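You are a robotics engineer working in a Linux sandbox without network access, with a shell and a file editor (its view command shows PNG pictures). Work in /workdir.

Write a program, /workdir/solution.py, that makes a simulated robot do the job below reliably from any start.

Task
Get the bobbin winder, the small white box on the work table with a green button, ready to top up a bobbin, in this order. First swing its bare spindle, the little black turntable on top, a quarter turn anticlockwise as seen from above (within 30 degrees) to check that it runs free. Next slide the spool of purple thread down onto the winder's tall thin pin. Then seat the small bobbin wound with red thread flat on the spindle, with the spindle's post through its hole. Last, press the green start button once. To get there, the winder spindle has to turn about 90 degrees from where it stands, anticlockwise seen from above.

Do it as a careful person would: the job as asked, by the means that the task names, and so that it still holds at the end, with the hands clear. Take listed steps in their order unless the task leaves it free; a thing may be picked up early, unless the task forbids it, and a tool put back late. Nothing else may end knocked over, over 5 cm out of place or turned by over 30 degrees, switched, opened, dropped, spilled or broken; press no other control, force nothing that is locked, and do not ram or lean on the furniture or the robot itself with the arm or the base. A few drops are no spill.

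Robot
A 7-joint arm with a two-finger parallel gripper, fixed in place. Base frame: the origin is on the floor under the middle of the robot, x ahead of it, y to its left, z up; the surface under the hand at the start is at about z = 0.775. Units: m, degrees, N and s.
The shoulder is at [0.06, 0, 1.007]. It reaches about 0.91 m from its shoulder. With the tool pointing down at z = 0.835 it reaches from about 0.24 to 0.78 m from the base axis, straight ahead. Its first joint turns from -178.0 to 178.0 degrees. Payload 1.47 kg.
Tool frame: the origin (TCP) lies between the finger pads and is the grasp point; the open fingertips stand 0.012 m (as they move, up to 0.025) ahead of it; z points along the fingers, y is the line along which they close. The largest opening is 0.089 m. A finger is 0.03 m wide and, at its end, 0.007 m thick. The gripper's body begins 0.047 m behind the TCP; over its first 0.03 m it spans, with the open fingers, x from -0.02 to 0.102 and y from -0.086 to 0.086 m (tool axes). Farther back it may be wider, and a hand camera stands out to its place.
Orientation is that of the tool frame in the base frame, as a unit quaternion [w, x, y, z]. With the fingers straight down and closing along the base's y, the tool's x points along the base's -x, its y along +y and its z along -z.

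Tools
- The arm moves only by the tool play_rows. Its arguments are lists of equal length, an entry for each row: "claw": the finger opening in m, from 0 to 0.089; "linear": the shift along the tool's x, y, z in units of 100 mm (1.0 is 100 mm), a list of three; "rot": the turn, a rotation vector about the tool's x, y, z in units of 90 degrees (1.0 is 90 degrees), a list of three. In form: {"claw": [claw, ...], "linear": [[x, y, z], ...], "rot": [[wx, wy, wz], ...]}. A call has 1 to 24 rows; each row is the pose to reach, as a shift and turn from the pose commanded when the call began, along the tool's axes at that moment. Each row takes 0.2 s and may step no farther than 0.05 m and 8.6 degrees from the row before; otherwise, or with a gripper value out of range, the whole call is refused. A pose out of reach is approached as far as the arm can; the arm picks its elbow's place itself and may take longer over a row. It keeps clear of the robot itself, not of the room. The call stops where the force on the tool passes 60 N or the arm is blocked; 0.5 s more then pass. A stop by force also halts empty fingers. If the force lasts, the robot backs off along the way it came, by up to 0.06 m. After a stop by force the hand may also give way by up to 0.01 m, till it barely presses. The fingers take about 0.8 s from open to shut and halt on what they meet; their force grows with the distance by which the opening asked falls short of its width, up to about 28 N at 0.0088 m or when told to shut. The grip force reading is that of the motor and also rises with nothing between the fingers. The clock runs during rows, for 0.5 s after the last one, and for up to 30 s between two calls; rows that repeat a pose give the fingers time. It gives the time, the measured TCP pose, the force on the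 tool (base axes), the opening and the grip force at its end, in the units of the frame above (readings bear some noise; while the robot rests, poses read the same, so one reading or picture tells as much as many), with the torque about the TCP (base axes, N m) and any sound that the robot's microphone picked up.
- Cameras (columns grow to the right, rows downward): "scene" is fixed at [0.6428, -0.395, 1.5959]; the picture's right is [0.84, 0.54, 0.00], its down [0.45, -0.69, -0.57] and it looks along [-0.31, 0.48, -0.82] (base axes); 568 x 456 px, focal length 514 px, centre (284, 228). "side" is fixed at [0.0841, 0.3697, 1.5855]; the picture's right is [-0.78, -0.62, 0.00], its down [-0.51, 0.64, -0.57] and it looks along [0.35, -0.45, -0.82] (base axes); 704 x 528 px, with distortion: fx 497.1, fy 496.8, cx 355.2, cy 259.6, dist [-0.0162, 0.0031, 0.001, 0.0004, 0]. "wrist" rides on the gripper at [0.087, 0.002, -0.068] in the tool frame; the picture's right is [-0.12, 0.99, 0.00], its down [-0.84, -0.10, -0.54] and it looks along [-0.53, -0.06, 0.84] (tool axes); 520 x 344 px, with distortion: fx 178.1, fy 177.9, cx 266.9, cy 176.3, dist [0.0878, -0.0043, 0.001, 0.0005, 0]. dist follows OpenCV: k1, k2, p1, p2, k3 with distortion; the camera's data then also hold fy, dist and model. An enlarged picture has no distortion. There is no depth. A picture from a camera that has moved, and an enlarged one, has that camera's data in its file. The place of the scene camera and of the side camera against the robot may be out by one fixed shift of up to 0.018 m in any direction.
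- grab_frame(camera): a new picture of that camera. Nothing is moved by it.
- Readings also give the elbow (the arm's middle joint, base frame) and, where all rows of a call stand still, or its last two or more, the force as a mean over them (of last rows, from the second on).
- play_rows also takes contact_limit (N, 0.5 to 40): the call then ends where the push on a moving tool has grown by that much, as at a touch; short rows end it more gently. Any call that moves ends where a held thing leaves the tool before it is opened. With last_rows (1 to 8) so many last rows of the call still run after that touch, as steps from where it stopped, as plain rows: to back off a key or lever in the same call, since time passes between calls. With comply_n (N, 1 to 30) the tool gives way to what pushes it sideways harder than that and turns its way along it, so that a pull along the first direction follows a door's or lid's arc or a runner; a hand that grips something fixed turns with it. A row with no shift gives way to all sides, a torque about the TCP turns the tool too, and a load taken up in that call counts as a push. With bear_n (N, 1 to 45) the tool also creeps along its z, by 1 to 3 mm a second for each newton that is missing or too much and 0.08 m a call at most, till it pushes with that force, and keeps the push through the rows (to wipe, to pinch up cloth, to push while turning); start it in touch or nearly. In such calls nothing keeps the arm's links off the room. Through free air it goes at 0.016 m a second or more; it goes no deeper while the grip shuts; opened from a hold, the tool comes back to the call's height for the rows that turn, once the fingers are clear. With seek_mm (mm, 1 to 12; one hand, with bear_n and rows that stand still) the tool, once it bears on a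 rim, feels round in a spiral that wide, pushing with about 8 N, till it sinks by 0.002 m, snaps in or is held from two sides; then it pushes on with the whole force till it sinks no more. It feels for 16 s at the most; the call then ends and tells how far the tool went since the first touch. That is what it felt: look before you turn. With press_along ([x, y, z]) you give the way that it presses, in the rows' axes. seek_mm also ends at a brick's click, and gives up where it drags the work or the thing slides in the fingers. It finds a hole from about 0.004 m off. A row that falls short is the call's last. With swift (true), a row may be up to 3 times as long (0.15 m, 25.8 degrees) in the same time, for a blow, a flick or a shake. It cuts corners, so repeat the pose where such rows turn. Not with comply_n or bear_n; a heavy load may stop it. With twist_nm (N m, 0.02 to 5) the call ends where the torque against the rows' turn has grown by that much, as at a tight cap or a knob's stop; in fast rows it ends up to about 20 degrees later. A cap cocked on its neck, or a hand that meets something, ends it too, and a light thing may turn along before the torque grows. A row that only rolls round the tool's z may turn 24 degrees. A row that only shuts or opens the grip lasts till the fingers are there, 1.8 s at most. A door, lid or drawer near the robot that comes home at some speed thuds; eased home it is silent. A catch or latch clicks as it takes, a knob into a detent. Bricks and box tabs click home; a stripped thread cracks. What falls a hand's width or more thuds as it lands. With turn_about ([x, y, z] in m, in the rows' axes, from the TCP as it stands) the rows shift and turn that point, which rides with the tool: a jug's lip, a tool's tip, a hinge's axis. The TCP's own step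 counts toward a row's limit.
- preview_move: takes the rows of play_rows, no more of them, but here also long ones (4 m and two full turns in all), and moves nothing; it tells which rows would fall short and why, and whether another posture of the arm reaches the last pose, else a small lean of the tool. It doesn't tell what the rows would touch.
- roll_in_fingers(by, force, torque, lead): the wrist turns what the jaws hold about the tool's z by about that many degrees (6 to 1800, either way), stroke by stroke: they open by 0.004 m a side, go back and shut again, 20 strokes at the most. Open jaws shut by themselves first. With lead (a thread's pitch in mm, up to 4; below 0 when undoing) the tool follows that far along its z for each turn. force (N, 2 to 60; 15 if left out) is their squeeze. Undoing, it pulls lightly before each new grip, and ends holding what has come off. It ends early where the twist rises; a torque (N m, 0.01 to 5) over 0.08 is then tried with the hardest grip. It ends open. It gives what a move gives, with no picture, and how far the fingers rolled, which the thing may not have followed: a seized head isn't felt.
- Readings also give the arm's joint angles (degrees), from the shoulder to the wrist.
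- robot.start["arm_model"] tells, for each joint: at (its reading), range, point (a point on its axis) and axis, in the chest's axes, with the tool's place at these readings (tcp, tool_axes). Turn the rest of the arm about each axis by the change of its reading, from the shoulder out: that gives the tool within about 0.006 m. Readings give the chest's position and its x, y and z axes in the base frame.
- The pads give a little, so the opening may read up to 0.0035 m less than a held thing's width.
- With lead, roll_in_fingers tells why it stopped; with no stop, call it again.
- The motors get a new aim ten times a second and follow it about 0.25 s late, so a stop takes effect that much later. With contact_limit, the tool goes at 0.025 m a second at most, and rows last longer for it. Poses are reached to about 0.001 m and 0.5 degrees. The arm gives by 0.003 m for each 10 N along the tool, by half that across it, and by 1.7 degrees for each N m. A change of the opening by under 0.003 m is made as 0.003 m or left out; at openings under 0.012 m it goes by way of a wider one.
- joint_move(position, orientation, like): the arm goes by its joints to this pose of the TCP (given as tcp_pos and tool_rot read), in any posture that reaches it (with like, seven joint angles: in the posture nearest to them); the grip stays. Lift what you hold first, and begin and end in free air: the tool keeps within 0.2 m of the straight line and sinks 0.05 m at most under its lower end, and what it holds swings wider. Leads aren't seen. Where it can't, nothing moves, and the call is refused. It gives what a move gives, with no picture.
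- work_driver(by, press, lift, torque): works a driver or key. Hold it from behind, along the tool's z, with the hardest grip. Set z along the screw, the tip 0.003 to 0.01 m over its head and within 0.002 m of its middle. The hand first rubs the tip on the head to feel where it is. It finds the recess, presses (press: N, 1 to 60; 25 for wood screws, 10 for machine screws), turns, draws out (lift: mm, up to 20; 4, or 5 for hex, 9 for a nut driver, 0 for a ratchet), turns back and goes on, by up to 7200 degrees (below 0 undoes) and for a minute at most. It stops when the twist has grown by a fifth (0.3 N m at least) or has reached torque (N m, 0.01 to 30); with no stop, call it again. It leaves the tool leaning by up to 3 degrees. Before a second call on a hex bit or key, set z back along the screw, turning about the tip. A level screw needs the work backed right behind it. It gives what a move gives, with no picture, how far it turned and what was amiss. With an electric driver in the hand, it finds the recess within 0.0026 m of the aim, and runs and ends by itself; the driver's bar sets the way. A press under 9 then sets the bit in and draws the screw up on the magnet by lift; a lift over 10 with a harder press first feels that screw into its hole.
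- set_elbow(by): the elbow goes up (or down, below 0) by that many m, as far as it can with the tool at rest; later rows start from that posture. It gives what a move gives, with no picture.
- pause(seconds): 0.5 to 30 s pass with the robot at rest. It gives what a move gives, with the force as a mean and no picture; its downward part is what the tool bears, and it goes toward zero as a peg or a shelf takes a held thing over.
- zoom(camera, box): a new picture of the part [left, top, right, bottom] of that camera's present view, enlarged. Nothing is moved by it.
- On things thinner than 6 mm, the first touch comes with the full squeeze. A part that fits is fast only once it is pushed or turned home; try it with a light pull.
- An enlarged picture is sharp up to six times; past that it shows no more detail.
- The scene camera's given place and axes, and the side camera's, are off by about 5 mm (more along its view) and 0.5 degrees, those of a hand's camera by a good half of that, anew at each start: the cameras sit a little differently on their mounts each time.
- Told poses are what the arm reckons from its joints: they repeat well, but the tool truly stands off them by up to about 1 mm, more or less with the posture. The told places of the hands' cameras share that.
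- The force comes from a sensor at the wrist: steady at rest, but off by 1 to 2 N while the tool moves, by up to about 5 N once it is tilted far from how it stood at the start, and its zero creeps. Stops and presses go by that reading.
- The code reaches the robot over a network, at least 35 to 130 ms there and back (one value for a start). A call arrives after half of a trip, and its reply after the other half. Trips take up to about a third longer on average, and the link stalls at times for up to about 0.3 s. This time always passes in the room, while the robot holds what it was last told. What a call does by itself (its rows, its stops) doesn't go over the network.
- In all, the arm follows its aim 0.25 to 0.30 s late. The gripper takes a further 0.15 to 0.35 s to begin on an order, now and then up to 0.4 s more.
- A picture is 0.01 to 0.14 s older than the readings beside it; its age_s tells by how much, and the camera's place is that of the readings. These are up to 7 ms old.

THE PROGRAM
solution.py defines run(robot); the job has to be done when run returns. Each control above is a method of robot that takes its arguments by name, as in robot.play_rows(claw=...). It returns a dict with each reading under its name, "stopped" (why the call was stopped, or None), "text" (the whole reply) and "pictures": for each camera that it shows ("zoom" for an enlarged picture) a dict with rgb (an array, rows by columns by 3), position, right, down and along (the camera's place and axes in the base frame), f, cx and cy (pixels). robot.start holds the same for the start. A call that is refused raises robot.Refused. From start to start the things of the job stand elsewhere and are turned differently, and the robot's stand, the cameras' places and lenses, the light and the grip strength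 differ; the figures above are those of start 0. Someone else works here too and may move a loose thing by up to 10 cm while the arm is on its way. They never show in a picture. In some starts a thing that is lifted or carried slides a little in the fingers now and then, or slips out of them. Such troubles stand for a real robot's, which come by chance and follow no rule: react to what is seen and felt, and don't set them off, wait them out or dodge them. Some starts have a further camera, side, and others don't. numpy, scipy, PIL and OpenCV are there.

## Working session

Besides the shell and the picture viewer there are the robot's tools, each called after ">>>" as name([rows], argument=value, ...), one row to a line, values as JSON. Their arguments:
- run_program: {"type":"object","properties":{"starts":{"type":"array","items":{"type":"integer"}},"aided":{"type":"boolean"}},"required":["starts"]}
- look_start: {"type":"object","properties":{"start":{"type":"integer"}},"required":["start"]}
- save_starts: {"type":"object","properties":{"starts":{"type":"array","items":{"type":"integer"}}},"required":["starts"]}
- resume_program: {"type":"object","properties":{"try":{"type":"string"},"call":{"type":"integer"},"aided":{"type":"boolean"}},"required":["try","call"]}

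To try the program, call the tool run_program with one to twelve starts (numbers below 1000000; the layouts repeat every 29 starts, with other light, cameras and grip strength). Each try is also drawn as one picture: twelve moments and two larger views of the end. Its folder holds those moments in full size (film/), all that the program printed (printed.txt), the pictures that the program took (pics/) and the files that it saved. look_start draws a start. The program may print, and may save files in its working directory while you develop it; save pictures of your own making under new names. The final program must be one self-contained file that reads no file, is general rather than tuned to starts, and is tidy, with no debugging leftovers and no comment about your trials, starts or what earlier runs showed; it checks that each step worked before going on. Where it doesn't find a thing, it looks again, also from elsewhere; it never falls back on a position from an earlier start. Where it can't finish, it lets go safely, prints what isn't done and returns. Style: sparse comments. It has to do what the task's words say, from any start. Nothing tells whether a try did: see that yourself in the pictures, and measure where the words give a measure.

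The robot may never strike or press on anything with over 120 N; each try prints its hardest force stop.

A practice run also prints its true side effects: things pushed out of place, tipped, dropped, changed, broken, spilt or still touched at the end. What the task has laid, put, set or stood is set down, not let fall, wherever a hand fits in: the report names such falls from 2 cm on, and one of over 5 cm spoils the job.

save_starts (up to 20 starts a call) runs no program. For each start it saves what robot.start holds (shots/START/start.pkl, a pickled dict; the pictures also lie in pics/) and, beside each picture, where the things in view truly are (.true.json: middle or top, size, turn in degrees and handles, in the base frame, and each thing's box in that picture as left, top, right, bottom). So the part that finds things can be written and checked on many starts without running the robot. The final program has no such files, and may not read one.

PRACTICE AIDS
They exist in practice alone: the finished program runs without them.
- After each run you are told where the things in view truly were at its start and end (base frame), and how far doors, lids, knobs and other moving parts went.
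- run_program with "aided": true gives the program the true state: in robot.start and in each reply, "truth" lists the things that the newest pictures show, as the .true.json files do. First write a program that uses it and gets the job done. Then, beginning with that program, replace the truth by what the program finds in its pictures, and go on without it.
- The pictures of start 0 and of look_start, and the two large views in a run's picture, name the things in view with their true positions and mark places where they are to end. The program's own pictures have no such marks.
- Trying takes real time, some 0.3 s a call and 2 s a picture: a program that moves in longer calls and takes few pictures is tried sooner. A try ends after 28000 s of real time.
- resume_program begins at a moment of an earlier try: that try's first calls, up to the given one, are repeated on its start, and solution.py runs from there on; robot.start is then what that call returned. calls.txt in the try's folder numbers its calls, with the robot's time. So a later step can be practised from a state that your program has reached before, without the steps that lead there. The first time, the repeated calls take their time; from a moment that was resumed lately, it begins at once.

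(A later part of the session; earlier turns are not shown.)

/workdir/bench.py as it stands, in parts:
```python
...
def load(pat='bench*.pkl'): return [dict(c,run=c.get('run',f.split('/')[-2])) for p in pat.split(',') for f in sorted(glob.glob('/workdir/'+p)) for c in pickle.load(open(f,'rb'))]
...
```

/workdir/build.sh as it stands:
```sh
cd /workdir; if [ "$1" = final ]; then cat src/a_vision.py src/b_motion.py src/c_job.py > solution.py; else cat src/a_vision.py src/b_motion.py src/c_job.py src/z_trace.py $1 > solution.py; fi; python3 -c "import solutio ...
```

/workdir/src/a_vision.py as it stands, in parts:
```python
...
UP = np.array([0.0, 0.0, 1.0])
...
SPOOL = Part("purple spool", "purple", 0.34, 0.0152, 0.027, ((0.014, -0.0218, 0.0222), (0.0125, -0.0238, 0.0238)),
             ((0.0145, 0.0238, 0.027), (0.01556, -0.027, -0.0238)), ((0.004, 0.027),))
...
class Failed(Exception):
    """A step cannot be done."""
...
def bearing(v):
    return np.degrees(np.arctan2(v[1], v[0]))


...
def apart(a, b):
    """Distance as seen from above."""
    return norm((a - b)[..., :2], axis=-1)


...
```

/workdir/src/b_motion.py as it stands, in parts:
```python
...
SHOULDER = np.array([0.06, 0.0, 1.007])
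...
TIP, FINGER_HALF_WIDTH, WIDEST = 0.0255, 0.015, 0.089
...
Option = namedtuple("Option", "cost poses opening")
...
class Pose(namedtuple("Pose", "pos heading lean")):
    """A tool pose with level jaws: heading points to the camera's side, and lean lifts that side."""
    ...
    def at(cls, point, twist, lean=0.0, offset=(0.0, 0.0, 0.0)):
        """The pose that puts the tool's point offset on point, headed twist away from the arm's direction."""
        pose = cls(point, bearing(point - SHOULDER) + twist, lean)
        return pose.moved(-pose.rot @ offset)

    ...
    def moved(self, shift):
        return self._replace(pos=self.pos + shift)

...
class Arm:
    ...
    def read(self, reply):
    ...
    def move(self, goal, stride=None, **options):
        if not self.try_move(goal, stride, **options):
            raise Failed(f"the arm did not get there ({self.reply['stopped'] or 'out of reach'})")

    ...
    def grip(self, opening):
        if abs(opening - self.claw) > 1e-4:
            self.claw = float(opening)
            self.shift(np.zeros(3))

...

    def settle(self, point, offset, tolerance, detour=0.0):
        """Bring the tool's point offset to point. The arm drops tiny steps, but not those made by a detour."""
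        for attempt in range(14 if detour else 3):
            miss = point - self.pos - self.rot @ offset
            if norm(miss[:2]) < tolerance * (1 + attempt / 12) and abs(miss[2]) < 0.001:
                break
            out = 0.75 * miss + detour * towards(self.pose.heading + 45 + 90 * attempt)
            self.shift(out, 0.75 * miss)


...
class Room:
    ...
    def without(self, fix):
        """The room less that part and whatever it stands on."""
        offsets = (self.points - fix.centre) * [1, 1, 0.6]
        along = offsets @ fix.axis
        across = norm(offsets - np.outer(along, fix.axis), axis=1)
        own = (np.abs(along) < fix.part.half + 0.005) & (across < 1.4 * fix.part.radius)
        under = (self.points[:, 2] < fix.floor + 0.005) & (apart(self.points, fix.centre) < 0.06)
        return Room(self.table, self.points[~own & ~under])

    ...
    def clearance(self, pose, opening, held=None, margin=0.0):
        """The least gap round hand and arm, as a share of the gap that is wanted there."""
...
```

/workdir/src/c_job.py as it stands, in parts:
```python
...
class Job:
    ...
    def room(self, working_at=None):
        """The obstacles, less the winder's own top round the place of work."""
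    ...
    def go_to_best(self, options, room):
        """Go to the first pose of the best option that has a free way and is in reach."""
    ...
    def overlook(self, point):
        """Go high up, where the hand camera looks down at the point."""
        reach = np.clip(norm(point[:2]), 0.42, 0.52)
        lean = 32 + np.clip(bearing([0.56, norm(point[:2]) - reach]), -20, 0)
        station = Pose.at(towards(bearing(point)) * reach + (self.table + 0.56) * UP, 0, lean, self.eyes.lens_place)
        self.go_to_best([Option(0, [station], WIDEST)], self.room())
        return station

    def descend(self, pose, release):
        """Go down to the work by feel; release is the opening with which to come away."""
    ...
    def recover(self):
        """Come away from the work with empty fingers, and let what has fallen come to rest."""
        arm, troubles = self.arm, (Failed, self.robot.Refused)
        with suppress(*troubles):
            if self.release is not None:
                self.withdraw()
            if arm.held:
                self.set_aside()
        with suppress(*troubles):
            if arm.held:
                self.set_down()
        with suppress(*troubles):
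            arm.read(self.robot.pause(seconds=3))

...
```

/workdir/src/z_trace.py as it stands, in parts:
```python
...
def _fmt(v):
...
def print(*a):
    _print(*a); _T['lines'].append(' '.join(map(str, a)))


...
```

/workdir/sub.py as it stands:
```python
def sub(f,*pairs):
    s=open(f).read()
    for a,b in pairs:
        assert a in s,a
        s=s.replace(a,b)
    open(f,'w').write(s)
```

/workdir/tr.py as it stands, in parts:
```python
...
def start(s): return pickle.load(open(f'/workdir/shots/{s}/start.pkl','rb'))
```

View /workdir/pics/m.png

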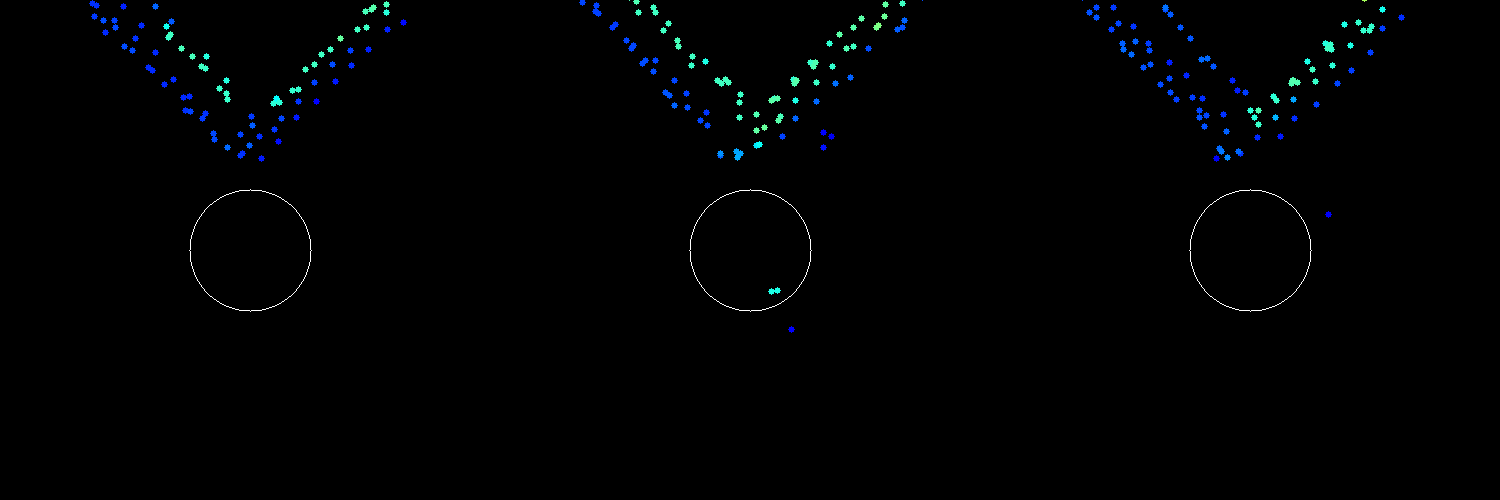

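```bash
cd /workdir && cat /tmp/bash_jobs.1000/7df3d896c4a0/std*; top -b -n1 | head -15
```

```text
top - 11:10:15 up  3:30,  0 users,  load average: 1.08, 1.04, 1.04
Tasks: 83 total, 2 running, 81 sleep, 0 d-sleep, 0 stopped, 0 zombie
%Cpu(s): 48.8 us,  0.0 sy,  0.0 ni, 46.3 id,  0.0 wa,  0.0 hi,  0.0 si,  4.9 st 
MiB Mem :   3984.7 total,   3582.5 free,    440.1 used,    172.2 buff/cache     
MiB Swap:      0.0 total,      0.0 free,      0.0 used.   3544.6 avail Mem 

  PID USER      PR  NI    VIRT    RES    SHR S  %CPU  %MEM     TIME+ COMMAND
 5094 agent     20   0  635300 210216  58128 R  99.1   5.2   9:40.56 python3.13
    1 root      10 -10   65936  13948  10036 S   0.0   0.3   1:11.34 process_a+
    2 root      20   0       0      0      0 S   0.0   0.0   0:00.00 kthreadd
    3 root      20   0       0      0      0 S   0.0   0.0   0:00.00 pool_work+
    4 root       0 -20       0      0      0 I   0.0   0.0   0:00.00 kworker/R+
    5 root       0 -20       0      0      0 I   0.0   0.0   0:00.00 kworker/R+
    6 root       0 -20       0      0      0 I   0.0   0.0   0:00.00 kworker/R+
    7 root       0 -20       0      0      0 I   0.0   0.0   0:00.00 kworker/R+
```

```bash
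cd /workdir && kill -INT 5094; sleep 3; cat /tmp/bash_jobs.1000/7df3d896c4a0/std*; kill -- -$(cat /tmp/bash_jobs.1000/7df3d896c4a0/pid) 2>/dev/null; top -b -n1 | head -9
```

```text
Traceback (most recent call last):
  File "/workdir/t16.py", line 15, in <module>
    if np.abs(u).max()<600: cv2.circle(im,tuple(u.astype(int)),2,cv2.applyColorMap(np.uint8([[min(255,(q[2]-table)/.06*255)]]),cv2.COLORMAP_JET)[0,0].tolist(),-1)
                                                                 ~~~~~~~~~~~~~~~~~^^^^^^^^^^^^^^^^^^^^^^^^^^^^^^^^^^^^^^^^^^^^^^^^^^^^^^^^^^^^^^
KeyboardInterrupt
2 28626 28613 28521
3 30883 30859 30718
4 29225 29208 29145
top - 11:10:22 up  3:30,  0 users,  load average: 1.08, 1.04, 1.03
Tasks: 81 total, 1 running, 79 sleep, 0 d-sleep, 0 stopped, 1 zombie
%Cpu(s):  0.0 us,  2.4 sy,  0.0 ni, 95.1 id,  0.0 wa,  0.0 hi,  0.0 si,  2.4 st 
MiB Mem :   3984.7 total,   3739.9 free,    282.6 used,    172.5 buff/cache     
MiB Swap:      0.0 total,      0.0 free,      0.0 used.   3702.2 avail Mem 

  PID USER      PR  NI    VIRT    RES    SHR S  %CPU  %MEM     TIME+ COMMAND
  442 root      20   0   19348  13752   5556 S   5.0   0.3   1:03.81 python3.13
    1 root      10 -10   65940  13952  10036 S   0.0   0.3   1:11.37 process_a+
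```

```bash
cd /workdir && python3 - <<'E'
from sub import sub
sub('src/b_motion.py',('''        """The room less that part and whatever it stands on."""
        offsets = (self.points - fix.centre) * [1, 1, 0.6]
        along = offsets @ fix.axis
''','''        """The room less that part, whose points scatter most in height, and whatever it stands on."""
        offsets, aside = self.points - fix.centre, apart(self.points, fix.centre)
        offsets[:, 2] -= np.clip(offsets[:, 2], -0.01, 0.02)
        along = offsets @ fix.axis
'''),('''        under = (self.points[:, 2] < fix.floor + 0.005) & (apart(self.points, fix.centre) < 0.06)
''','''        under = (self.points[:, 2] < fix.floor + 0.011 - 0.1 * aside) & (aside < 0.06)
'''))
E
timeout 500 python3 t12.py 017_start11 79 100 120 142 2>&1 | cut -c1-130 | awk '/^[0-9]/{c=0} c++<4'
```

```text
79 [399.1 492.3 745.5] [-0.0, 0.0, 1.0] 0.7944305272969524
   (-95, 0) 0.1 4.8 0.58 0 table box0 9.00 | box9 1.31 [359.1 542.4 286.5] | arm [69, 95] low 339
   (-85, 0) 0.0 4.9 0.57 0 table box0 9.00 | box9 1.35 [359.1 542.4 286.5] | arm [69, 96] low 339
   (-75, 0) -0.0 5.0 0.56 0 table box0 9.00 | box6 1.38 [411.3 564.9 200.2] | arm [68, 96] low 339
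100 [399.2 492.4 744.9] [-0.01, 0.0, 1.0] 0.8059603254979877
   (-95, 0) 0.1 4.9 0.58 0 table box0 9.00 | box9 1.31 [359.1 542.4 286.5] | arm [69, 95] low 339
   (-85, 0) 0.0 4.9 0.57 0 table box0 9.00 | box9 1.35 [359.1 542.4 286.5] | arm [69, 96] low 339
   (-75, 0) -0.0 5.0 0.56 0 table box0 9.00 | box6 1.37 [411.3 564.9 200.2] | arm [68, 96] low 339
120 [399.4 492.3 745.5] [-0.01, 0.01, 1.0] 0.8103123285103795
   (-95, 0) 0.1 4.8 0.58 0 table box0 9.00 | box9 1.32 [359.1 542.4 286.5] | arm [69, 95] low 339
   (-85, 0) 0.0 4.9 0.57 0 table box0 9.00 | box9 1.36 [359.1 542.4 286.5] | arm [69, 96] low 339
   (-75, 0) -0.0 5.0 0.56 0 table box0 9.00 | box6 1.37 [411.3 564.9 200.2] | arm [68, 96] low 339
142 [399.  492.3 745.3] [-0.0, 0.0, 1.0] 0.8330384616037361
   (-95, 0) 0.1 4.8 0.58 0 table box0 9.00 | box9 1.31 [359.1 542.4 286.5] | arm [69, 95] low 339
   (-85, 0) 0.0 4.9 0.57 0 table box0 9.00 | box9 1.35 [359.1 542.4 286.5] | arm [69, 96] low 339
   (-75, 0) -0.0 5.0 0.56 0 table box0 9.00 | box6 1.38 [411.3 564.9 200.2] | arm [68, 96] low 339
```

```bash
cd /workdir && cat > x_drop.py <<'E'

# ---- development test: lay the spool on its side once, to exercise the recovery
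_old_pick, _dropped = Job.pick_up, []


def _pick(s, fix, heading, attempt):
    _old_pick(s, fix, heading, attempt)
    if fix.part is SPOOL and fix.part not in _dropped:
        _dropped.append(fix.part)
        arm, rng = s.arm, np.random.default_rng()
        spot = (0.6 * arm.pos + 0.4 * 0.75 * s.winder.hub) * [1, 1, 0] + (s.table + 0.04) * UP
        opts = [Option(rng.uniform(0, 1), [Pose.at(spot + [dx, dy, 0], tw, 50, arm.held.centre)], 0.06)
                for tw in TWISTS for dx in (-.04, 0, .04) for dy in (-.04, 0, .04)]
        s.go_to_best(opts, s.room())
        arm.held = None
        arm.grip(0.06)
        s.release = 0.06
        raise Failed('test drop')


Job.pick_up = _pick
E
bash build.sh x_drop.py
```

```text
1404 solution.py
```

>>> run_program(starts=[1,3,5,6], aided=true)

```text
start 1: the program ran to its end; ended at 644 s after 381 calls; force stops 0; side effects: none; picture: runs/019_start1/film.png
truly, at the start (base frame, m): winder spindle middle [0.631, -0.153, 0.789], turned to -0.0 degrees (shut 0.0, open 360.0); thread spool middle [0.388, -0.201, 0.768], turned 74.0 degrees; winder spool pin top [0.621, -0.247, 0.786], turned 174.0 degrees; wound bobbin middle [0.515, 0.028, 0.747], turned -162.0 degrees; winder bobbin seat top [0.631, -0.153, 0.788], turned 174.0 degrees; winder start button middle [0.599, -0.194, 0.789], slid to -0.0 (shut 0.0, open 0.003); snap press lever middle [0.624, 0.062, 0.97], turned to -0.0 degrees (shut 0.0, open 50.0); press ram middle [0.642, 0.042, 0.863], slid to -0.0 (shut 0.0, open 0.024); thread spool middle [0.58, 0.165, 0.768], turned -157.0 degrees; thread spool middle [0.544, -0.078, 0.768], turned 32.0 degrees; thread spool middle [0.636, 0.174, 0.768], turned 165.0 degrees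; snap stud middle [0.536, 0.269, 0.748], turned 155.0 degrees; snap stud middle [0.568, 0.254, 0.748], turned 155.0 degrees; stud dish middle [0.559, 0.278, 0.747], turned 155.0 degrees; thread spool middle [0.689, 0.153, 0.768], turned -2.0 degrees; snap stud middle [0.551, 0.301, 0.748], turned 155.0 degrees
truly, at the end (base frame, m): winder spindle middle [0.631, -0.153, 0.789], turned to 89.7 degrees (shut 0.0, open 360.0); thread spool middle [0.621, -0.249, 0.813], turned 57.0 degrees; winder spool pin top [0.621, -0.247, 0.786], turned 174.0 degrees; wound bobbin middle [0.515, 0.028, 0.747], turned -162.0 degrees; winder bobbin seat top [0.631, -0.153, 0.788], turned 174.0 degrees; winder start button middle [0.599, -0.194, 0.789], slid to -0.0 (shut 0.0, open 0.003); snap press lever middle [0.624, 0.062, 0.97], turned to -0.0 degrees (shut 0.0, open 50.0); press ram middle [0.642, 0.042, 0.863], slid to -0.0 (shut 0.0, open 0.024); thread spool middle [0.544, -0.078, 0.768], turned 32.0 degrees
truly, parts that move: winder spindle turns from 0 (shut) to 360 (open) degrees: -0 at the start, -0 to 89.7 on the way, 89.7 at the end; winder start button slides from 0 (shut) to 3 (open) mm: -0 at the start, -0 to -0 on the way, -0 at the end; snap press lever turns from 0 (shut) to 50 (open) degrees: -0 at the start, -0 to -0 on the way, -0 at the end; press ram slides from 0 (shut) to 24 (open) mm: -0 at the start, -0 to -0 on the way, -0 at the end
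Trying to slide the spool onto the pin: test drop.
Trying to slide the spool onto the pin: the purple spool needs another grip.
Trying to seat the bobbin: the arm did not get there (out of reach).
Trying to seat the bobbin: the arm did not get there (out of reach).
Trying to seat the bobbin: the arm did not get there (out of reach).
Trying to seat the bobbin: the arm did not get there (out of reach).
Trying to seat the bobbin: the arm did not get there (out of reach).
Trying to seat the bobbin: the arm did not get there (out of reach).
Trying to seat the bobbin: the arm did not get there (out of reach).
Trying to seat the bobbin: the arm did not get there (out of reach).
Trying to seat the bobbin: the arm did not get there (out of reach).
Trying to seat the bobbin: the arm did not get there (out of reach).
Trying to seat the bobbin: the arm did not get there (out of reach).
Trying to seat the bobbin: the arm did not get there (out of reach).
Not done: seat the bobbin, press the start button.
END calls 381 pictures 157

start 3: the program ran to its end; ended at 506 s after 301 calls; force stops 0; side effects: none; picture: runs/019_start3/film.png
truly, at the start (base frame, m): winder spindle middle [0.65, -0.042, 0.788], turned to -0.0 degrees (shut 0.0, open 360.0); thread spool middle [0.379, 0.225, 0.768], turned -140.0 degrees; winder spool pin top [0.655, -0.137, 0.786], turned -177.0 degrees; wound bobbin middle [0.608, 0.053, 0.747], turned 101.0 degrees; winder bobbin seat top [0.65, -0.042, 0.788], turned -177.0 degrees; winder start button middle [0.625, -0.089, 0.788], slid to -0.0 (shut 0.0, open 0.003); lid middle [0.345, -0.306, 0.857], turned -147.0 degrees; bead jar middle [0.345, -0.306, 0.814], turned -147.0 degrees; bobbin winder plug middle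 [0.554, -0.303, 0.806], turned 93.0 degrees; cream hoop middle [0.428, -0.464, 0.777], turned -125.0 degrees; bobbin winder cord middle [0.676, -0.263, 0.782]; thread spool middle [0.551, 0.017, 0.768], turned 42.0 degrees; bobbin winder middle [0.652, -0.087, 0.786], turned -177.0 degrees; snap press lever middle [0.608, 0.168, 0.97], turned to -0.0 degrees (shut 0.0, open 50.0)
truly, at the end (base frame, m): winder spindle middle [0.65, -0.042, 0.788], turned to 83.3 degrees (shut 0.0, open 360.0); thread spool middle [0.656, -0.137, 0.813], turned -107.0 degrees; winder spool pin top [0.655, -0.137, 0.786], turned -177.0 degrees; wound bobbin middle [0.65, -0.042, 0.794], turned -179.0 degrees; winder bobbin seat top [0.65, -0.042, 0.788], turned -177.0 degrees; winder start button middle [0.625, -0.089, 0.788], slid to -0.0 (shut 0.0, open 0.003); snap press lever middle [0.608, 0.168, 0.97], turned to -0.0 degrees (shut 0.0, open 50.0); press ram middle [0.629, 0.152, 0.862], slid to -0.0 (shut 0.0, open 0.024); lid middle [0.345, -0.306, 0.857], turned -147.0 degrees; thread spool middle [0.551, 0.017, 0.768], turned 42.0 degrees
truly, parts that move: winder spindle turns from 0 (shut) to 360 (open) degrees: -0 at the start, -0 to 90.2 on the way, 83.3 at the end; winder start button slides from 0 (shut) to 3 (open) mm: -0 at the start, -0 to 3 on the way, -0 at the end; snap press lever turns from 0 (shut) to 50 (open) degrees: -0 at the start, -0 to -0 on the way, -0 at the end; press ram slides from 0 (shut) to 24 (open) mm: -0 at the start, -0 to -0 on the way, -0 at the end; sewing machine foot lever turns from 0 (shut) to 55 (open) degrees: 0.8 at the start, 0.8 to 0.8 on the way, 0.8 at the end
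Trying to slide the spool onto the pin: test drop.
The winder is ready and started.
END calls 301 pictures 91

start 5: the program ran to its end; ended at 243 s after 146 calls; force stops 0; side effects: none; picture: runs/019_start5/film.png
truly, at the start (base frame, m): winder spindle middle [0.64, 0.012, 0.797], turned to -0.0 degrees (shut 0.0, open 360.0); thread spool middle [0.478, -0.028, 0.776], turned -25.0 degrees; winder spool pin top [0.646, -0.083, 0.794], turned -177.0 degrees; wound bobbin middle [0.385, 0.406, 0.755], turned 129.0 degrees; winder bobbin seat top [0.64, 0.012, 0.796], turned -177.0 degrees; winder start button middle [0.616, -0.035, 0.797], slid to -0.0 (shut 0.0, open 0.003); lid middle [0.364, -0.292, 0.865], turned 157.0 degrees; bead jar middle [0.364, -0.292, 0.823], turned 157.0 degrees; bobbin winder plug middle [0.545, -0.249, 0.814], turned 93.0 degrees; cream hoop middle [0.476, -0.416, 0.785], turned -69.0 degrees; bobbin winder cord middle [0.667, -0.209, 0.791]; bead dish middle [0.701, -0.358, 0.795], turned 148.0 degrees
truly, at the end (base frame, m): winder spindle middle [0.641, 0.012, 0.797], turned to 90.9 degrees (shut 0.0, open 360.0); thread spool middle [0.463, -0.052, 0.776], turned -130.0 degrees; winder spool pin top [0.646, -0.083, 0.794], turned -177.0 degrees; wound bobbin middle [0.385, 0.406, 0.755], turned 129.0 degrees; winder bobbin seat top [0.641, 0.012, 0.796], turned -177.0 degrees; winder start button middle [0.616, -0.035, 0.797], slid to -0.0 (shut 0.0, open 0.003); lid middle [0.364, -0.292, 0.865], turned 157.0 degrees; bead jar middle [0.364, -0.292, 0.823], turned 157.0 degrees; bobbin winder plug middle [0.545, -0.249, 0.814], turned 93.0 degrees; thread spool middle [0.542, 0.071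, 0.776], turned 42.0 degrees; bobbin winder middle [0.643, -0.033, 0.794], turned -177.0 degrees; bobbin winder cord middle [0.667, -0.209, 0.791]; cream hoop middle [0.476, -0.416, 0.785], turned -69.0 degrees; press ram middle [0.619, 0.206, 0.871], slid to -0.0 (shut 0.0, open 0.024); snap press lever middle [0.598, 0.222, 0.978], turned to -0.0 degrees (shut 0.0, open 50.0); thread spool middle [0.538, 0.316, 0.776], turned -148.0 degrees
truly, parts that move: winder spindle turns from 0 (shut) to 360 (open) degrees: -0 at the start, -0 to 90.9 on the way, 90.9 at the end; winder start button slides from 0 (shut) to 3 (open) mm: -0 at the start, -0 to -0 on the way, -0 at the end; snap press lever turns from 0 (shut) to 50 (open) degrees: -0 at the start, -0 to -0 on the way, -0 at the end; press ram slides from 0 (shut) to 24 (open) mm: -0 at the start, -0 to -0 on the way, -0 at the end
Trying to slide the spool onto the pin: test drop.
Trying to slide the spool onto the pin: there is no room for the hand.
Trying to slide the spool onto the pin: there is no room for the hand.
Trying to slide the spool onto the pin: there is no room for the hand.
Trying to slide the spool onto the pin: there is no room for the hand.
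Trying to slide the spool onto the pin: there is no room for the hand.
Trying to slide the spool onto the pin: there is no room for the hand.
Trying to slide the spool onto the pin: there is no room for the hand.
Trying to slide the spool onto the pin: there is no room for the hand.
Trying to slide the spool onto the pin: there is no room for the hand.
Trying to slide the spool onto the pin: there is no room for the hand.
Trying to slide the spool onto the pin: there is no room for the hand.
Not done: slide the spool onto the pin, seat the bobbin, press the start button.
END calls 146 pictures 63

start 6: the program ran to its end; ended at 438 s after 280 calls; force stops 0; side effects: none; picture: runs/019_start6/film.png
truly, at the start (base frame, m): winder spindle middle [0.554, 0.451, 0.796], turned to -0.0 degrees (shut 0.0, open 360.0); thread spool middle [0.424, 0.314, 0.776], turned -85.0 degrees; winder spool pin top [0.617, 0.379, 0.794], turned -139.0 degrees; wound bobbin middle [0.252, 0.482, 0.755], turned 127.0 degrees; winder bobbin seat top [0.554, 0.451, 0.796], turned -139.0 degrees; winder start button middle [0.563, 0.399, 0.797], slid to -0.0 (shut 0.0, open 0.003); snap stud middle [0.149, 0.662, 0.756], turned -109.0 degrees; snap stud middle [0.183, 0.651, 0.756], turned -109.0 degrees; snap press lever middle [0.393, 0.592, 0.978], turned to -0.0 degrees (shut 0.0, open 50.0); stud dish middle [0.171, 0.673, 0.755], turned -109.0 degrees; snap stud middle [0.16, 0.696, 0.756], turned -109.0 degrees; snap stud middle [0.194, 0.685, 0.756], turned -109.0 degrees; thread spool middle [0.287, 0.63, 0.776], turned -110.0 degrees; press ram middle [0.419, 0.592, 0.87], slid to -0.0 (shut 0.0, open 0.024); thread spool middle [0.319,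 0.677, 0.776], turned -148.0 degrees
truly, at the end (base frame, m): winder spindle middle [0.554, 0.451, 0.796], turned to 88.6 degrees (shut 0.0, open 360.0); thread spool middle [0.616, 0.379, 0.821], turned -106.0 degrees; winder spool pin top [0.617, 0.379, 0.794], turned -139.0 degrees; wound bobbin middle [0.554, 0.451, 0.802], turned 117.0 degrees; winder bobbin seat top [0.554, 0.451, 0.796], turned -139.0 degrees; winder start button middle [0.563, 0.399, 0.797], slid to -0.0 (shut 0.0, open 0.003); snap press lever middle [0.393, 0.592, 0.978], turned to -0.0 degrees (shut 0.0, open 50.0); lid middle [0.467, 0.042, 0.865], turned -175.0 degrees
truly, parts that move: winder spindle turns from 0 (shut) to 360 (open) degrees: -0 at the start, -0 to 90.5 on the way, 88.6 at the end; winder start button slides from 0 (shut) to 3 (open) mm: -0 at the start, -0 to 3 on the way, -0 at the end; snap press lever turns from 0 (shut) to 50 (open) degrees: -0 at the start, -0 to -0 on the way, -0 at the end; press ram slides from 0 (shut) to 24 (open) mm: -0 at the start, -0 to -0 on the way, -0 at the end; sewing machine presser foot slides from 0 (shut) to 18 (open) mm: 0.3 at the start, 0.3 to 0.3 on the way, 0.3 at the end
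Trying to slide the spool onto the pin: test drop.
The winder is ready and started.
END calls 280 pictures 90
```

```bash
cd /workdir && n=$(grep -n "Trying to seat" runs/019_start1/trace.txt | head -1 | cut -d: -f1); sed -n "$((n-22)),$((n+24))p" runs/019_start1/trace.txt | cut -c1-230; echo; echo ======; n=$(grep -n "test drop" runs/019_start5/trace.txt | head -1 | cut -d: -f1); sed -n "$((n-6)),$((n+22))p" runs/019_start5/trace.txt | cut -c1-260
```

```text
 216    . -6.6 [ 612.4 -238.7  839.6] [-0.4 -0.2  0.1] 0.0304 
 217    . -6.6 [ 612.3 -238.9  833.6] [-0.5 -0.2  0.1] 0.0304 
 218    . -6.6 [ 612.2 -238.7  826.3] [-0.3 -0.1  0.1] 0.0304 
 219    . -2.2 [ 612.3 -238.8  824.6] [-0.4 -0.   0.3] 0.0304 
 220    . -2.2 [ 612.3 -238.8  823. ] [-0.9 -0.1  2. ] 0.0304 
 221    . -2.2 [ 612.4 -238.8  822.9] [-2.4  0.2  6.3] 0.0304 
 222    . 1.9 [ 612.5 -238.8  822.9] [-0.7 -0.3  3.2] 0.0304 
 223    . 1.2 [ 612.4 -238.7  822.9] [-0.2 -0.4  1.3] 0.0304 
 223   < push_down  = False  
 224   . 0.0 [ 612.4 -238.7  823. ] [-0.4 -0.2  0.6] 0.0439 
 225  > look_at_seat purple
 226   - locate #77 purple [ 620.  -249.5  811.7] 0.015 = Fix(purple [ 620.4 -250.   812.3] tilt 0.1 m0.68 #77 err[-0.6 -1.  -0.7])  
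 226  < look_at_seat  = Fix(purple [ 620.4 -250.   812.3] tilt 0.1 m0.68 #77 err[-0.6 -1.  -0.7])  
 226 > put_on red 0
 226  > find red [ 441.6 -108.3  550.9] -127.3
 228   - locate #79 red [794.7 513.3 745.6] 0.02 = None  (4s)
 229   - locate #80 red [ 285.4 -368.8  745.6] 0.02 = None  (6s)
 230   - locate #81 red [594.9 285.8 745.6] 0.02 = None  
 232   - locate #83 red [517.8  35.3 745.6] 0.02 = Fix(red [514.7  28.6 748.1] tilt 0.1 m0.83 #83 err[-0.3  0.6  1.1])  
 232   > survey [514.7  28.6 748.1]
 236     . 0.0 [ 473.6   30.6 1195. ] [-0.6  0.1  0.2] 0.0884 
 237    - go_to_best [Opt(0.00 Pose([ 475.4   30.9 1195.4] h4 l32.0) w89)] = Opt(0.00 Pose([ 475.4   30.9 1195.4] h4 l32.0) w89) clear 12.78 j[ 129   45 -148  121   38   70  -28] t415.2 
Trying to seat the bobbin: the arm did not get there (out of reach).
 241 > recover 
 242 > put_on red 1
 242  > find red [ 473.7   30.8 1195.9] -127.3
 244   - locate #87 red [794.7 513.3 745.6] 0.02 = None  (4s)
 245   - locate #88 red [ 285.6 -368.6  745.6] 0.02 = None  (6s)
 246   - locate #89 red [704.6 524.2 745.6] 0.02 = None  (2s)
 248   - locate #91 red [518.2  35.2 745.6] 0.02 = Fix(red [514.7  28.6 748.1] tilt 0.0 m0.83 #91 err[-0.3  0.6  1.1])  
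 248   > survey [514.7  28.6 748.1]
 251    - go_to_best [Opt(0.00 Pose([ 475.4   30.9 1195.4] h4 l32.0) w89)] = Opt(0.00 Pose([ 475.4   30.9 1195.4] h4 l32.0) w89) clear 12.79 j[ 128   45 -147  120   37   71  -28] t437.1 
Trying to seat the bobbin: the arm did not get there (out of reach).
 255 > recover 
 256 > put_on red 2
 256  > find red [ 474.    30.6 1195.5] -27.3
 258   - locate #95 red [794.7 513.3 745.6] 0.02 = None  (4s)
 259   - locate #96 red [ 285.6 -368.6  745.6] 0.02 = None  (6s)
 260   - locate #97 red [704.6 524.2 745.6] 0.02 = None  (3s)
 262   - locate #99 red [518.3  35.1 745.6] 0.02 = Fix(red [514.7  28.6 748.1] tilt 0.0 m0.83 #99 err[-0.3  0.6  1.1])  
 262   > survey [514.7  28.6 748.1]
 265    - go_to_best [Opt(0.00 Pose([ 475.4   30.9 1195.4] h4 l32.0) w89)] = Opt(0.00 Pose([ 475.4   30.9 1195.4] h4 l32.0) w89) clear 12.79 j[ 128   45 -147  120   37   71  -28] t459.7 
Trying to seat the bobbin: the arm did not get there (out of reach).
 269 > recover 
 270 > put_on red 3
 270  > find red [ 473.8   30.9 1195.5] -227.3
 272   - locate #103 red [794.7 513.3 745.6] 0.02 = None  (4s)

======
 102   - settle [485.6 -37.7 808.2] [ 0.  0. 65.] 0.0006 = None [0.27, 0.47, 0.24] 
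 104   - locate #41 purple [478.6 -28.1 776.4] 0.008 = Fix(purple [478.7 -27.9 776.9] tilt 0.2 m0.75 #41 err[0.7 0.1 0.9])  
 105   . 0.0 [485.6 -37.7 809.3] [ 0.3 -0.1  0.5] 0.0304 
 106   - route Pose([485.9 -37.7 838.5] h126 l12.1) [Pose([525.1 -88.  838.5] h126 l12.1), Pose([416.6 -69.8 807.6] h21 l50.0)] 0.3s
 110  - go_to_best list189 = Opt(0.02 Pose([416.6 -69.8 807.6] h21 l50.0) w60) clear 2.15 j[  15   -7  -39  162  115   32 -155] t174.7 
 111  . 0.0 [417.1 -69.8 807.9] [ 1.4  1.  -0.1] 0.0595 
Trying to slide the spool onto the pin: test drop.
 111 > recover 
 113 > put_on purple 1
 113  > find purple [371.  -87.7 849.3] 103.8
 115   - locate #43 purple [469.4 -59.3 776.6] 0.02 = Fix(purple [466.2 -58.3 783.7] tilt 0.2 m0.74 #43 err[ 3.2 -6.3  7.7])  
 115   > survey [466.2 -58.2 783.7]
 115     - route Pose([371.  -87.7 849.3] h21 l49.7) None 0.8s
Trying to slide the spool onto the pin: there is no room for the hand.
 115 > recover 
 116 > put_on purple 2
 116  > find purple [371.  -87.7 849.3] 203.8
 118   - locate #45 purple [469.4 -59.4 776.6] 0.02 = Fix(purple [466.2 -58.3 783.7] tilt 0.2 m0.75 #45 err[ 3.2 -6.3  7.7])  
 118   > survey [466.3 -58.3 783.7]
 118     - route Pose([371.  -87.7 849.3] h21 l49.7) None 0.8s
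Trying to slide the spool onto the pin: there is no room for the hand.
 118 > recover 
 119 > put_on purple 3
 119  > find purple [371.  -87.7 849.3] 3.817
 121   - locate #47 purple [469.3 -59.3 776.6] 0.02 = Fix(purple [466.1 -58.3 783.7] tilt 0.2 m0.74 #47 err[ 3.1 -6.3  7.7])  
 121   > survey [466.1 -58.2 783.7]
 121     - route Pose([371.  -87.7 849.3] h21 l49.7) None 0.8s
Trying to slide the spool onto the pin: there is no room for the hand.
 121 > recover 
```

```bash
cd /workdir && n=$(grep -n "test drop" runs/019_start1/trace.txt | head -1 | cut -d: -f1); sed -n "$((n-3)),$((n+125))p" runs/019_start1/trace.txt | grep "go_to_best\|Trying\|pick_up\|set_\|!" | cut -c1-200; for s in 3 6; do echo == $s; grep "pick_up\|Trying\|!" runs/019_start$s/trace.txt | cut -c1-200; done; python3 - <<'E'
import pickle
L=pickle.load(open('/workdir/runs/019_start1/log.pkl','rb'))
for l in L:
    if l[0]=='arm' and 236<=l[1]<=242: print(l[1],l[2]['tcp_pos'],l[2]['joint angles'],l[2]['elbow'],l[2]['stopped'])
print(L[-1][1]['arm_model'])
E
```

```text
 110  - go_to_best list189 = Opt(0.02 Pose([ 452.6 -129.8  787.8] h12 l50.0) w60) clear 4.11 j[  10    8  -38  154  122   40 -154] t177.7 
Trying to slide the spool onto the pin: test drop.
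 119    - go_to_best [Opt(0.00 Pose([ 420.2 -126.5 1195.4] h-20 l32.0) w89)] = Opt(0.00 Pose([ 420.2 -126.5 1195.4] h-20 l32.0) w89) clear 12.48 j[-26 -40   4 126   4  62  -2] t195.6 
 138    - go_to_best list84 = Opt(0.07 Pose([ 455.3 -144.3  871.4] h100 l0.0) w40) clear 3.83 j[   9   -2  -29  136   -2   46 -119] t230.6 
 140  > pick_up Fix(purple [ 454.3 -142.7  754.8] tilt 88.0 m0.58 #55 err[ 0.3 -1.7 -2.2]) 93.74 1
 145   - go_to_best list512 = Opt(8.50 Pose([ 454.3 -142.7  833.3] h-165 l0.0) w44) clear 3.26 j[  8   3 -28 138   3  39 143] t247.3 
Trying to slide the spool onto the pin: the purple spool needs another grip.
 151  > set_aside 
 153   - go_to_best list315 = Opt(14.18 Pose([415.7 -56.7 800.4] h-99 l0.1) w44) clear 3.84 j[ 11  -2 -20 151  -2  31  91] t262.2 
 153   > set_down 
 154    ! play_rows stopped in row 15: the force on the tool changed by as much as was asked; the commanded pose now lies on the row's line, as far along as the tool got None [0.4161, -0.057, 0.7686] 
 163    - go_to_best [Opt(0.00 Pose([ 380.8  -45.3 1195.4] h-9 l32.0) w89)] = Opt(0.00 Pose([ 380.8  -45.3 1195.4] h-9 l32.0) w89) clear 11.82 j[  0 -52  -4 132  -7  68   7] t283.0 
 182    - go_to_best list84 = Opt(0.08 Pose([418.7 -56.  864.9] h-159 l0.0) w40) clear 3.83 j[-41 -13  32 147  10  45 142] t319.2 
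 184  > pick_up Fix(purple [418.5 -58.3 755.4] tilt 89.8 m0.62 #71 err[ 0.5 -1.3 -1.6]) 193.7 2
 192   - go_to_best list384 = Opt(4.03 Pose([ 408.  -120.7  805.8] h81 l55.0) w44) clear 2.49 j[ 110  -24 -153  128   36   69 -148] t342.4 
 200    - go_to_best list84 = Opt(0.02 Pose([ 619.6 -250.2  915.2] h96 l0.0) w40) clear 4.82 j[ 133  -34 -150   84  -18   67 -110] t357.9 
 204   - go_to_best list21 = Opt(0.34 Pose([ 612.4 -239.1  887.6] h126 l-35.1) w44) clear 1.66 j[ 132  -19 -151  117  -64   29  -95] t362.8 
 237    - go_to_best [Opt(0.00 Pose([ 475.4   30.9 1195.4] h4 l32.0) w89)] = Opt(0.00 Pose([ 475.4   30.9 1195.4] h4 l32.0) w89) clear 12.78 j[ 129   45 -148  121   38   70  -28] t415.2 
Trying to seat the bobbin: the arm did not get there (out of reach).
 251    - go_to_best [Opt(0.00 Pose([ 475.4   30.9 1195.4] h4 l32.0) w89)] = Opt(0.00 Pose([ 475.4   30.9 1195.4] h4 l32.0) w89) clear 12.79 j[ 128   45 -147  120   37   71  -28] t437.1 
Trying to seat the bobbin: the arm did not get there (out of reach).
 265    - go_to_best [Opt(0.00 Pose([ 475.4   30.9 1195.4] h4 l32.0) w89)] = Opt(0.00 Pose([ 475.4   30.9 1195.4] h4 l32.0) w89) clear 12.79 j[ 128   45 -147  120   37   71  -28] t459.7 
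Trying to seat the bobbin: the arm did not get there (out of reach).
== 3
  98  > pick_up Fix(purple [379.2 224.4 766.6] tilt 0.4 m0.76 #39 err[ 0.2 -0.6 -1.4]) 103.7 0
Trying to slide the spool onto the pin: test drop.
 141  > pick_up Fix(purple [462.7 134.9 754.7] tilt 90.0 m0.69 #55 err[-0.3 -1.1 -1.3]) 103.7 1
 225  > pick_up Fix(red [607.7  52.6 746. ] tilt 0.3 m0.83 #82 err[-0.3 -0.4 -1. ]) -117.6 0
 293    ! play_rows None click [0.6253, -0.0887, 0.8125] [-1.1, 0.8, 2.3]
== 6
  98  > pick_up Fix(purple [424.8 313.8 775.4] tilt 0.1 m0.70 #39 err[ 0.8 -0.2 -0.6]) 141.6 0
Trying to slide the spool onto the pin: test drop.
 138  > pick_up Fix(purple [399.3 358.4 762.1] tilt -89.8 m0.63 #55 err[ 1.3 -0.6 -1.9]) 141.6 1
 213  > pick_up Fix(red [251.8 481.7 754.6] tilt 0.1 m0.82 #83 err[-0.2 -0.3 -0.4]) -79.89 0
 271    ! play_rows None click [0.5625, 0.399, 0.8213] [-1.4, -1.1, 4.6]
236 [0.4736, 0.0306, 1.195] [125.5, 46.7, -146.2, 120.4, 40.2, 72.0, -30.3] [-0.0231, 0.1661, 1.24] None
237 [0.4737, 0.0305, 1.1949] [129.0, 45.1, -147.5, 120.7, 37.7, 70.3, -28.5] [-0.0289, 0.1549, 1.2449] None
238 [0.4746, 0.0311, 1.196] [128.6, 45.1, -147.2, 120.4, 37.6, 70.3, -27.9] [-0.0281, 0.1562, 1.2452] None
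241 [0.4737, 0.0308, 1.196] [128.7, 45.3, -147.3, 120.5, 37.6, 70.4, -28.0] [-0.0289, 0.1561, 1.245] None
242 [0.4737, 0.0308, 1.1959] [128.7, 45.3, -147.3, 120.5, 37.6, 70.4, -28.0] [-0.0289, 0.1561, 1.245] None
{'at': [83.69, -43.52, -52.19, 122.05, -33.0, 88.37, -138.58], 'range': [[-175.0, 175.0], [-116.0, 118.0], [-175.0, 175.0], [-3.0, 181.0], [-175.0, 175.0], [-95.0, 178.0], [-175.0, 175.0]], 'point': [[0.06, 0.0, 0.0], [0.06, 0.0, 0.0], [0.0378, -0.2005, 0.2125], [0.0816, -0.1819, 0.2346], [0.3669, 0.0152, 0.2904], [0.3669, 0.0152, 0.2904], [0.4238, 0.0657, 0.1935]], 'axis': [[0.0, 0.0, 1.0], [-0.9939, 0.1099, 0.0], [-0.0757, -0.6844, 0.7252], [-0.5463, 0.6369, 0.544], [0.7472, 0.664, -0.027], [-0.6643, 0.7475, -0.0005], [0.0014, 0.0006, -1.0]], 'slides': [False, False, False, False, False, False, False], 'tcp': [0.424, 0.0658, 0.0437], 'tool_axes': [[-1.0, -0.0037, -0.0014], [-0.0037, 1.0, 0.0006], [0.0014, 0.0006, -1.0]]}
```

```bash
cd /workdir && python3 - <<'E'
from sub import sub
sub('src/b_motion.py',('''    def settle(self, point''','''    def unwind(self):
        """High up in free air, bring an arm that has twisted itself back to its plain posture."""
        if np.abs(self.reply["joint angles"][2:5:2]).max() > 80:
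            plain = [float(bearing(self.pos - SHOULDER)), -40, 0, 125, 0, 60, 0]
            self.read(self.robot.joint_move(position=self.reply["tcp_pos"], orientation=self.reply["tool_rot"],
                                            like=plain))

    def settle(self, point'''))
sub('src/c_job.py',('''        self.go_to_best([Option(0, [station], WIDEST)], self.room())
''','''        self.go_to_best([Option(0, [station], WIDEST)], self.room())
        with suppress(self.robot.Refused):
            self.arm.unwind()
'''),('''        with suppress(*troubles):
            arm.read(self.robot.pause(seconds=3))
''','''        with suppress(*troubles):
            arm.read(self.robot.pause(seconds=3))
            room, higher = self.room(), arm.pose.moved(0.06 * UP)
            if room.clearance(higher, arm.claw) >= room.clearance(arm.pose, arm.claw) and arm.pos[2] < self.table + 0.35:
                arm.move(higher, contact_limit=5)
'''))
E
cat > x_unwind.py <<'E'

def _old_run(robot):
    job = Job(robot); arm = job.arm
    job.table = 0.742
    for like in ([129, 45, -148, 121, 38, 70, -28], [-129, 45, 148, 121, -38, 70, 28], [0, -40, 0, 125, 170, -60, 170]):
        job.overlook(np.array([0.515, 0.03, 0.75]))
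        try:
            arm.read(robot.joint_move(position=arm.reply["tcp_pos"], orientation=arm.reply["tool_rot"], like=like))
            print(arm.reply['text'][:400])
            arm.unwind(); print(arm.reply['joint angles'], arm.reply['time'], arm.reply['stopped'], _fmt(arm.pose))
        except robot.Refused as e:
            print('refused', e)
E
bash build.sh x_unwind.py
```

```text
1407 solution.py
```

>>> run_program(starts=[1], aided=true)

```text
start 1: the program ran to its end; ended at 31 s after 13 calls; force stops 0; side effects: none; picture: runs/020_start1/film.png
truly, at the start (base frame, m): winder spindle middle [0.631, -0.153, 0.789], turned to -0.0 degrees (shut 0.0, open 360.0); thread spool middle [0.388, -0.201, 0.768], turned 74.0 degrees; winder spool pin top [0.621, -0.247, 0.786], turned 174.0 degrees; wound bobbin middle [0.515, 0.028, 0.747], turned -162.0 degrees; winder bobbin seat top [0.631, -0.153, 0.788], turned 174.0 degrees; winder start button middle [0.599, -0.194, 0.789], slid to -0.0 (shut 0.0, open 0.003); snap press lever middle [0.624, 0.062, 0.97], turned to -0.0 degrees (shut 0.0, open 50.0); press ram middle [0.642, 0.042, 0.863], slid to -0.0 (shut 0.0, open 0.024); thread spool middle [0.58, 0.165, 0.768], turned -157.0 degrees; thread spool middle [0.544, -0.078, 0.768], turned 32.0 degrees; thread spool middle [0.636, 0.174, 0.768], turned 165.0 degrees; snap stud middle [0.536, 0.269, 0.748], turned 155.0 degrees; snap stud middle [0.568, 0.254, 0.748], turned 155.0 degrees; stud dish middle [0.559, 0.278, 0.747], turned 155.0 degrees; thread spool middle [0.689, 0.153, 0.768], turned -2.0 degrees; snap stud middle [0.551, 0.301, 0.748], turned 155.0 degrees
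truly, at the end (base frame, m): winder spindle middle [0.631, -0.153, 0.789], turned to -0.0 degrees (shut 0.0, open 360.0); thread spool middle [0.388, -0.201, 0.768], turned 74.0 degrees; winder spool pin top [0.621, -0.247, 0.786], turned 174.0 degrees; wound bobbin middle [0.515, 0.028, 0.747], turned -162.0 degrees; winder bobbin seat top [0.631, -0.153, 0.788], turned 174.0 degrees; winder start button middle [0.599, -0.194, 0.789], slid to -0.0 (shut 0.0, open 0.003); snap press lever middle [0.624, 0.062, 0.97], turned to -0.0 degrees (shut 0.0, open 50.0); press ram middle [0.642, 0.042, 0.863], slid to -0.0 (shut 0.0, open 0.024); thread spool middle [0.544, -0.078, 0.768], turned 32.0 degrees
truly, parts that move: winder spindle turns from 0 (shut) to 360 (open) degrees: -0 at the start, -0 to -0 on the way, -0 at the end; winder start button slides from 0 (shut) to 3 (open) mm: -0 at the start, -0 to -0 on the way, -0 at the end; snap press lever turns from 0 (shut) to 50 (open) degrees: -0 at the start, -0 to -0 on the way, -0 at the end; press ram slides from 0 (shut) to 24 (open) mm: -0 at the start, -0 to -0 on the way, -0 at the end
time: 14.2
tcp_pos: [0.4759, 0.032, 1.1978]
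tool_rot: [-0.008, 0.961, 0.032, 0.276]
wrist_force: [-0.2, 0.0, -0.2]
moment: [0.01, -0.04, 0.0]
grip_width: 0.0888
grasp_force: 0.0
joint angles: [125.2, 46.3, -145.7, 119.5, 39.8, 72.2, -29.8]
elbow: [-0.0211, 0.1661, 1.2411]
chest position: [0.0001, 0.0001, 1.007]
chest axes: [[1.0, 0.0, 0.0], [0.0, 1.0, 0.0], [0.0, 0.0, 1.0]]
[4.1, -33.5, 0.4, 121.9, -0.4, 59.7, 0.9] 18.9 None Pose([ 476.    32.  1197.7] h4 l31.8)
time: 25.0
tcp_pos: [0.4764, 0.0316, 1.1981]
tool_rot: [-0.009, 0.96, 0.032, 0.278]
wrist_force: [-0.2, 0.1, 0.2]
moment: [-0.01, -0.01, 0.0]
grip_width: 0.0888
grasp_force: 0.0
joint angles: [-121.0, 44.1, 147.7, 120.0, -37.2, 70.0, 28.9]
elbow: [-0.0048, -0.162, 1.248]
chest position: [0.0001, 0.0001, 1.007]
chest axes: [[1.0, 0.0, 0.0], [0.0, 1.0, 0.0], [0.0, 0.0, 1.0]]
[3.7, -33.8, 0.6, 122.4, 0.0, 59.0, 0.4] 29.1 None Pose([ 476.5   31.6 1198. ] h4 l32.4)
time: 31.2
tcp_pos: [0.4754, 0.0323, 1.1982]
tool_rot: [-0.008, 0.961, 0.033, 0.275]
wrist_force: [0.1, 0.0, -0.1]
moment: [0.0, 0.0, 0.0]
grip_width: 0.0888
grasp_force: 0.1
joint angles: [3.7, -33.7, 0.7, 122.1, 0.0, 59.6, 0.5]
elbow: [-0.059, -0.0069, 1.2802]
chest position: [0.0001, 0.0001, 1.007]
chest axes: [[1.0, 0.0, 0.0], [0.0, 1.0, 0.0], [0.0, 0.0, 1.0]]
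[3.7, -33.7, 0.7, 122.1, 0.0, 59.6, 0.5] 31.2 None Pose([ 475.4   32.3 1198.2] h4 l31.9)
END calls 13 pictures 0
```

```bash
cd /workdir && python3 - <<'E'
import pickle,glob,numpy as np
for f in sorted(glob.glob('shots/*/start.pkl'),key=lambda f:int(f.split('/')[1]))[:16]:
    print(f.split('/')[1],pickle.load(open(f,'rb'))['joint angles'],end=' | ')
E
cat > x_drop.py <<'E'

# ---- development test: lay each part on its side once, to exercise the recovery
_old_pick, _dropped = Job.pick_up, []


def _pick(s, fix, heading, attempt):
    global LEANS
    keep = LEANS
    if fix.part not in _dropped and attempt < 1: LEANS = (-24,)
    try:
        _old_pick(s, fix, heading, attempt)
    finally:
        LEANS = keep
    if fix.part not in _dropped:
        _dropped.append(fix.part)
        arm, rng = s.arm, np.random.default_rng()
        spot = (0.5 * arm.pos + 0.5 * 0.8 * s.winder.hub) * [1, 1, 0] + (s.table + 0.028) * UP
        opts = [Option(rng.uniform(0, 1), [Pose.at(spot + [dx, dy, 0], tw, 52, arm.held.centre)], 0.05)
                for tw in TWISTS for dx in (-.04, 0, .04) for dy in (-.04, 0, .04)]
        s.go_to_best(opts, s.room())
        arm.held = None
        arm.grip(0.05)
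        s.release = 0.05
        raise Failed('test drop')


Job.pick_up = _pick
E
bash build.sh x_drop.py
```

```text
0 [-32.7, -11.8, -8.5, 107.4, -1.8, 84.2, 139.2] | 1 [83.7, -43.5, -52.2, 122.0, -33.0, 88.4, -138.6] | 2 [59.2, -29.1, -0.3, 129.8, -0.1, 79.3, -121.0] | 3 [-41.2, -13.4, 7.9, 115.5, 1.9, 77.8, 146.1] | 4 [41.4, 0.8, 0.8, 98.2, 0.0, 81.1, -137.9] | 5 [-35.4, -12.3, -5.4, 112.0, -1.2, 80.0, 139.5] | 6 [89.4, -3.6, 0.2, 110.5, 0.0, 73.0, -90.4] | 7 [-51.8, -22.5, -1.1, 121.1, -0.4, 81.4, 127.1] | 8 [77.7, -51.1, -44.5, 120.9, -33.5, 99.0, -139.7] | 9 [70.4, -36.8, -35.8, 117.3, -20.6, 93.7, -141.0] | 10 [-33.7, -21.4, 6.9, 124.9, 2.6, 76.4, 152.0] | 11 [62.7, -27.0, -53.8, 122.9, -22.2, 75.0, -161.7] | 12 [21.2, 1.0, 8.4, 110.5, -0.2, 68.6, -150.3] | 13 [60.0, -10.0, 0.6, 104.9, 0.1, 85.1, -119.4] | 14 [89.9, -34.3, -61.2, 113.4, -29.7, 85.5, -144.0] | 29 [48.3, 2.7, 0.2, 95.8, 0.0, 81.5, -131.5] | 1422 solution.py
```

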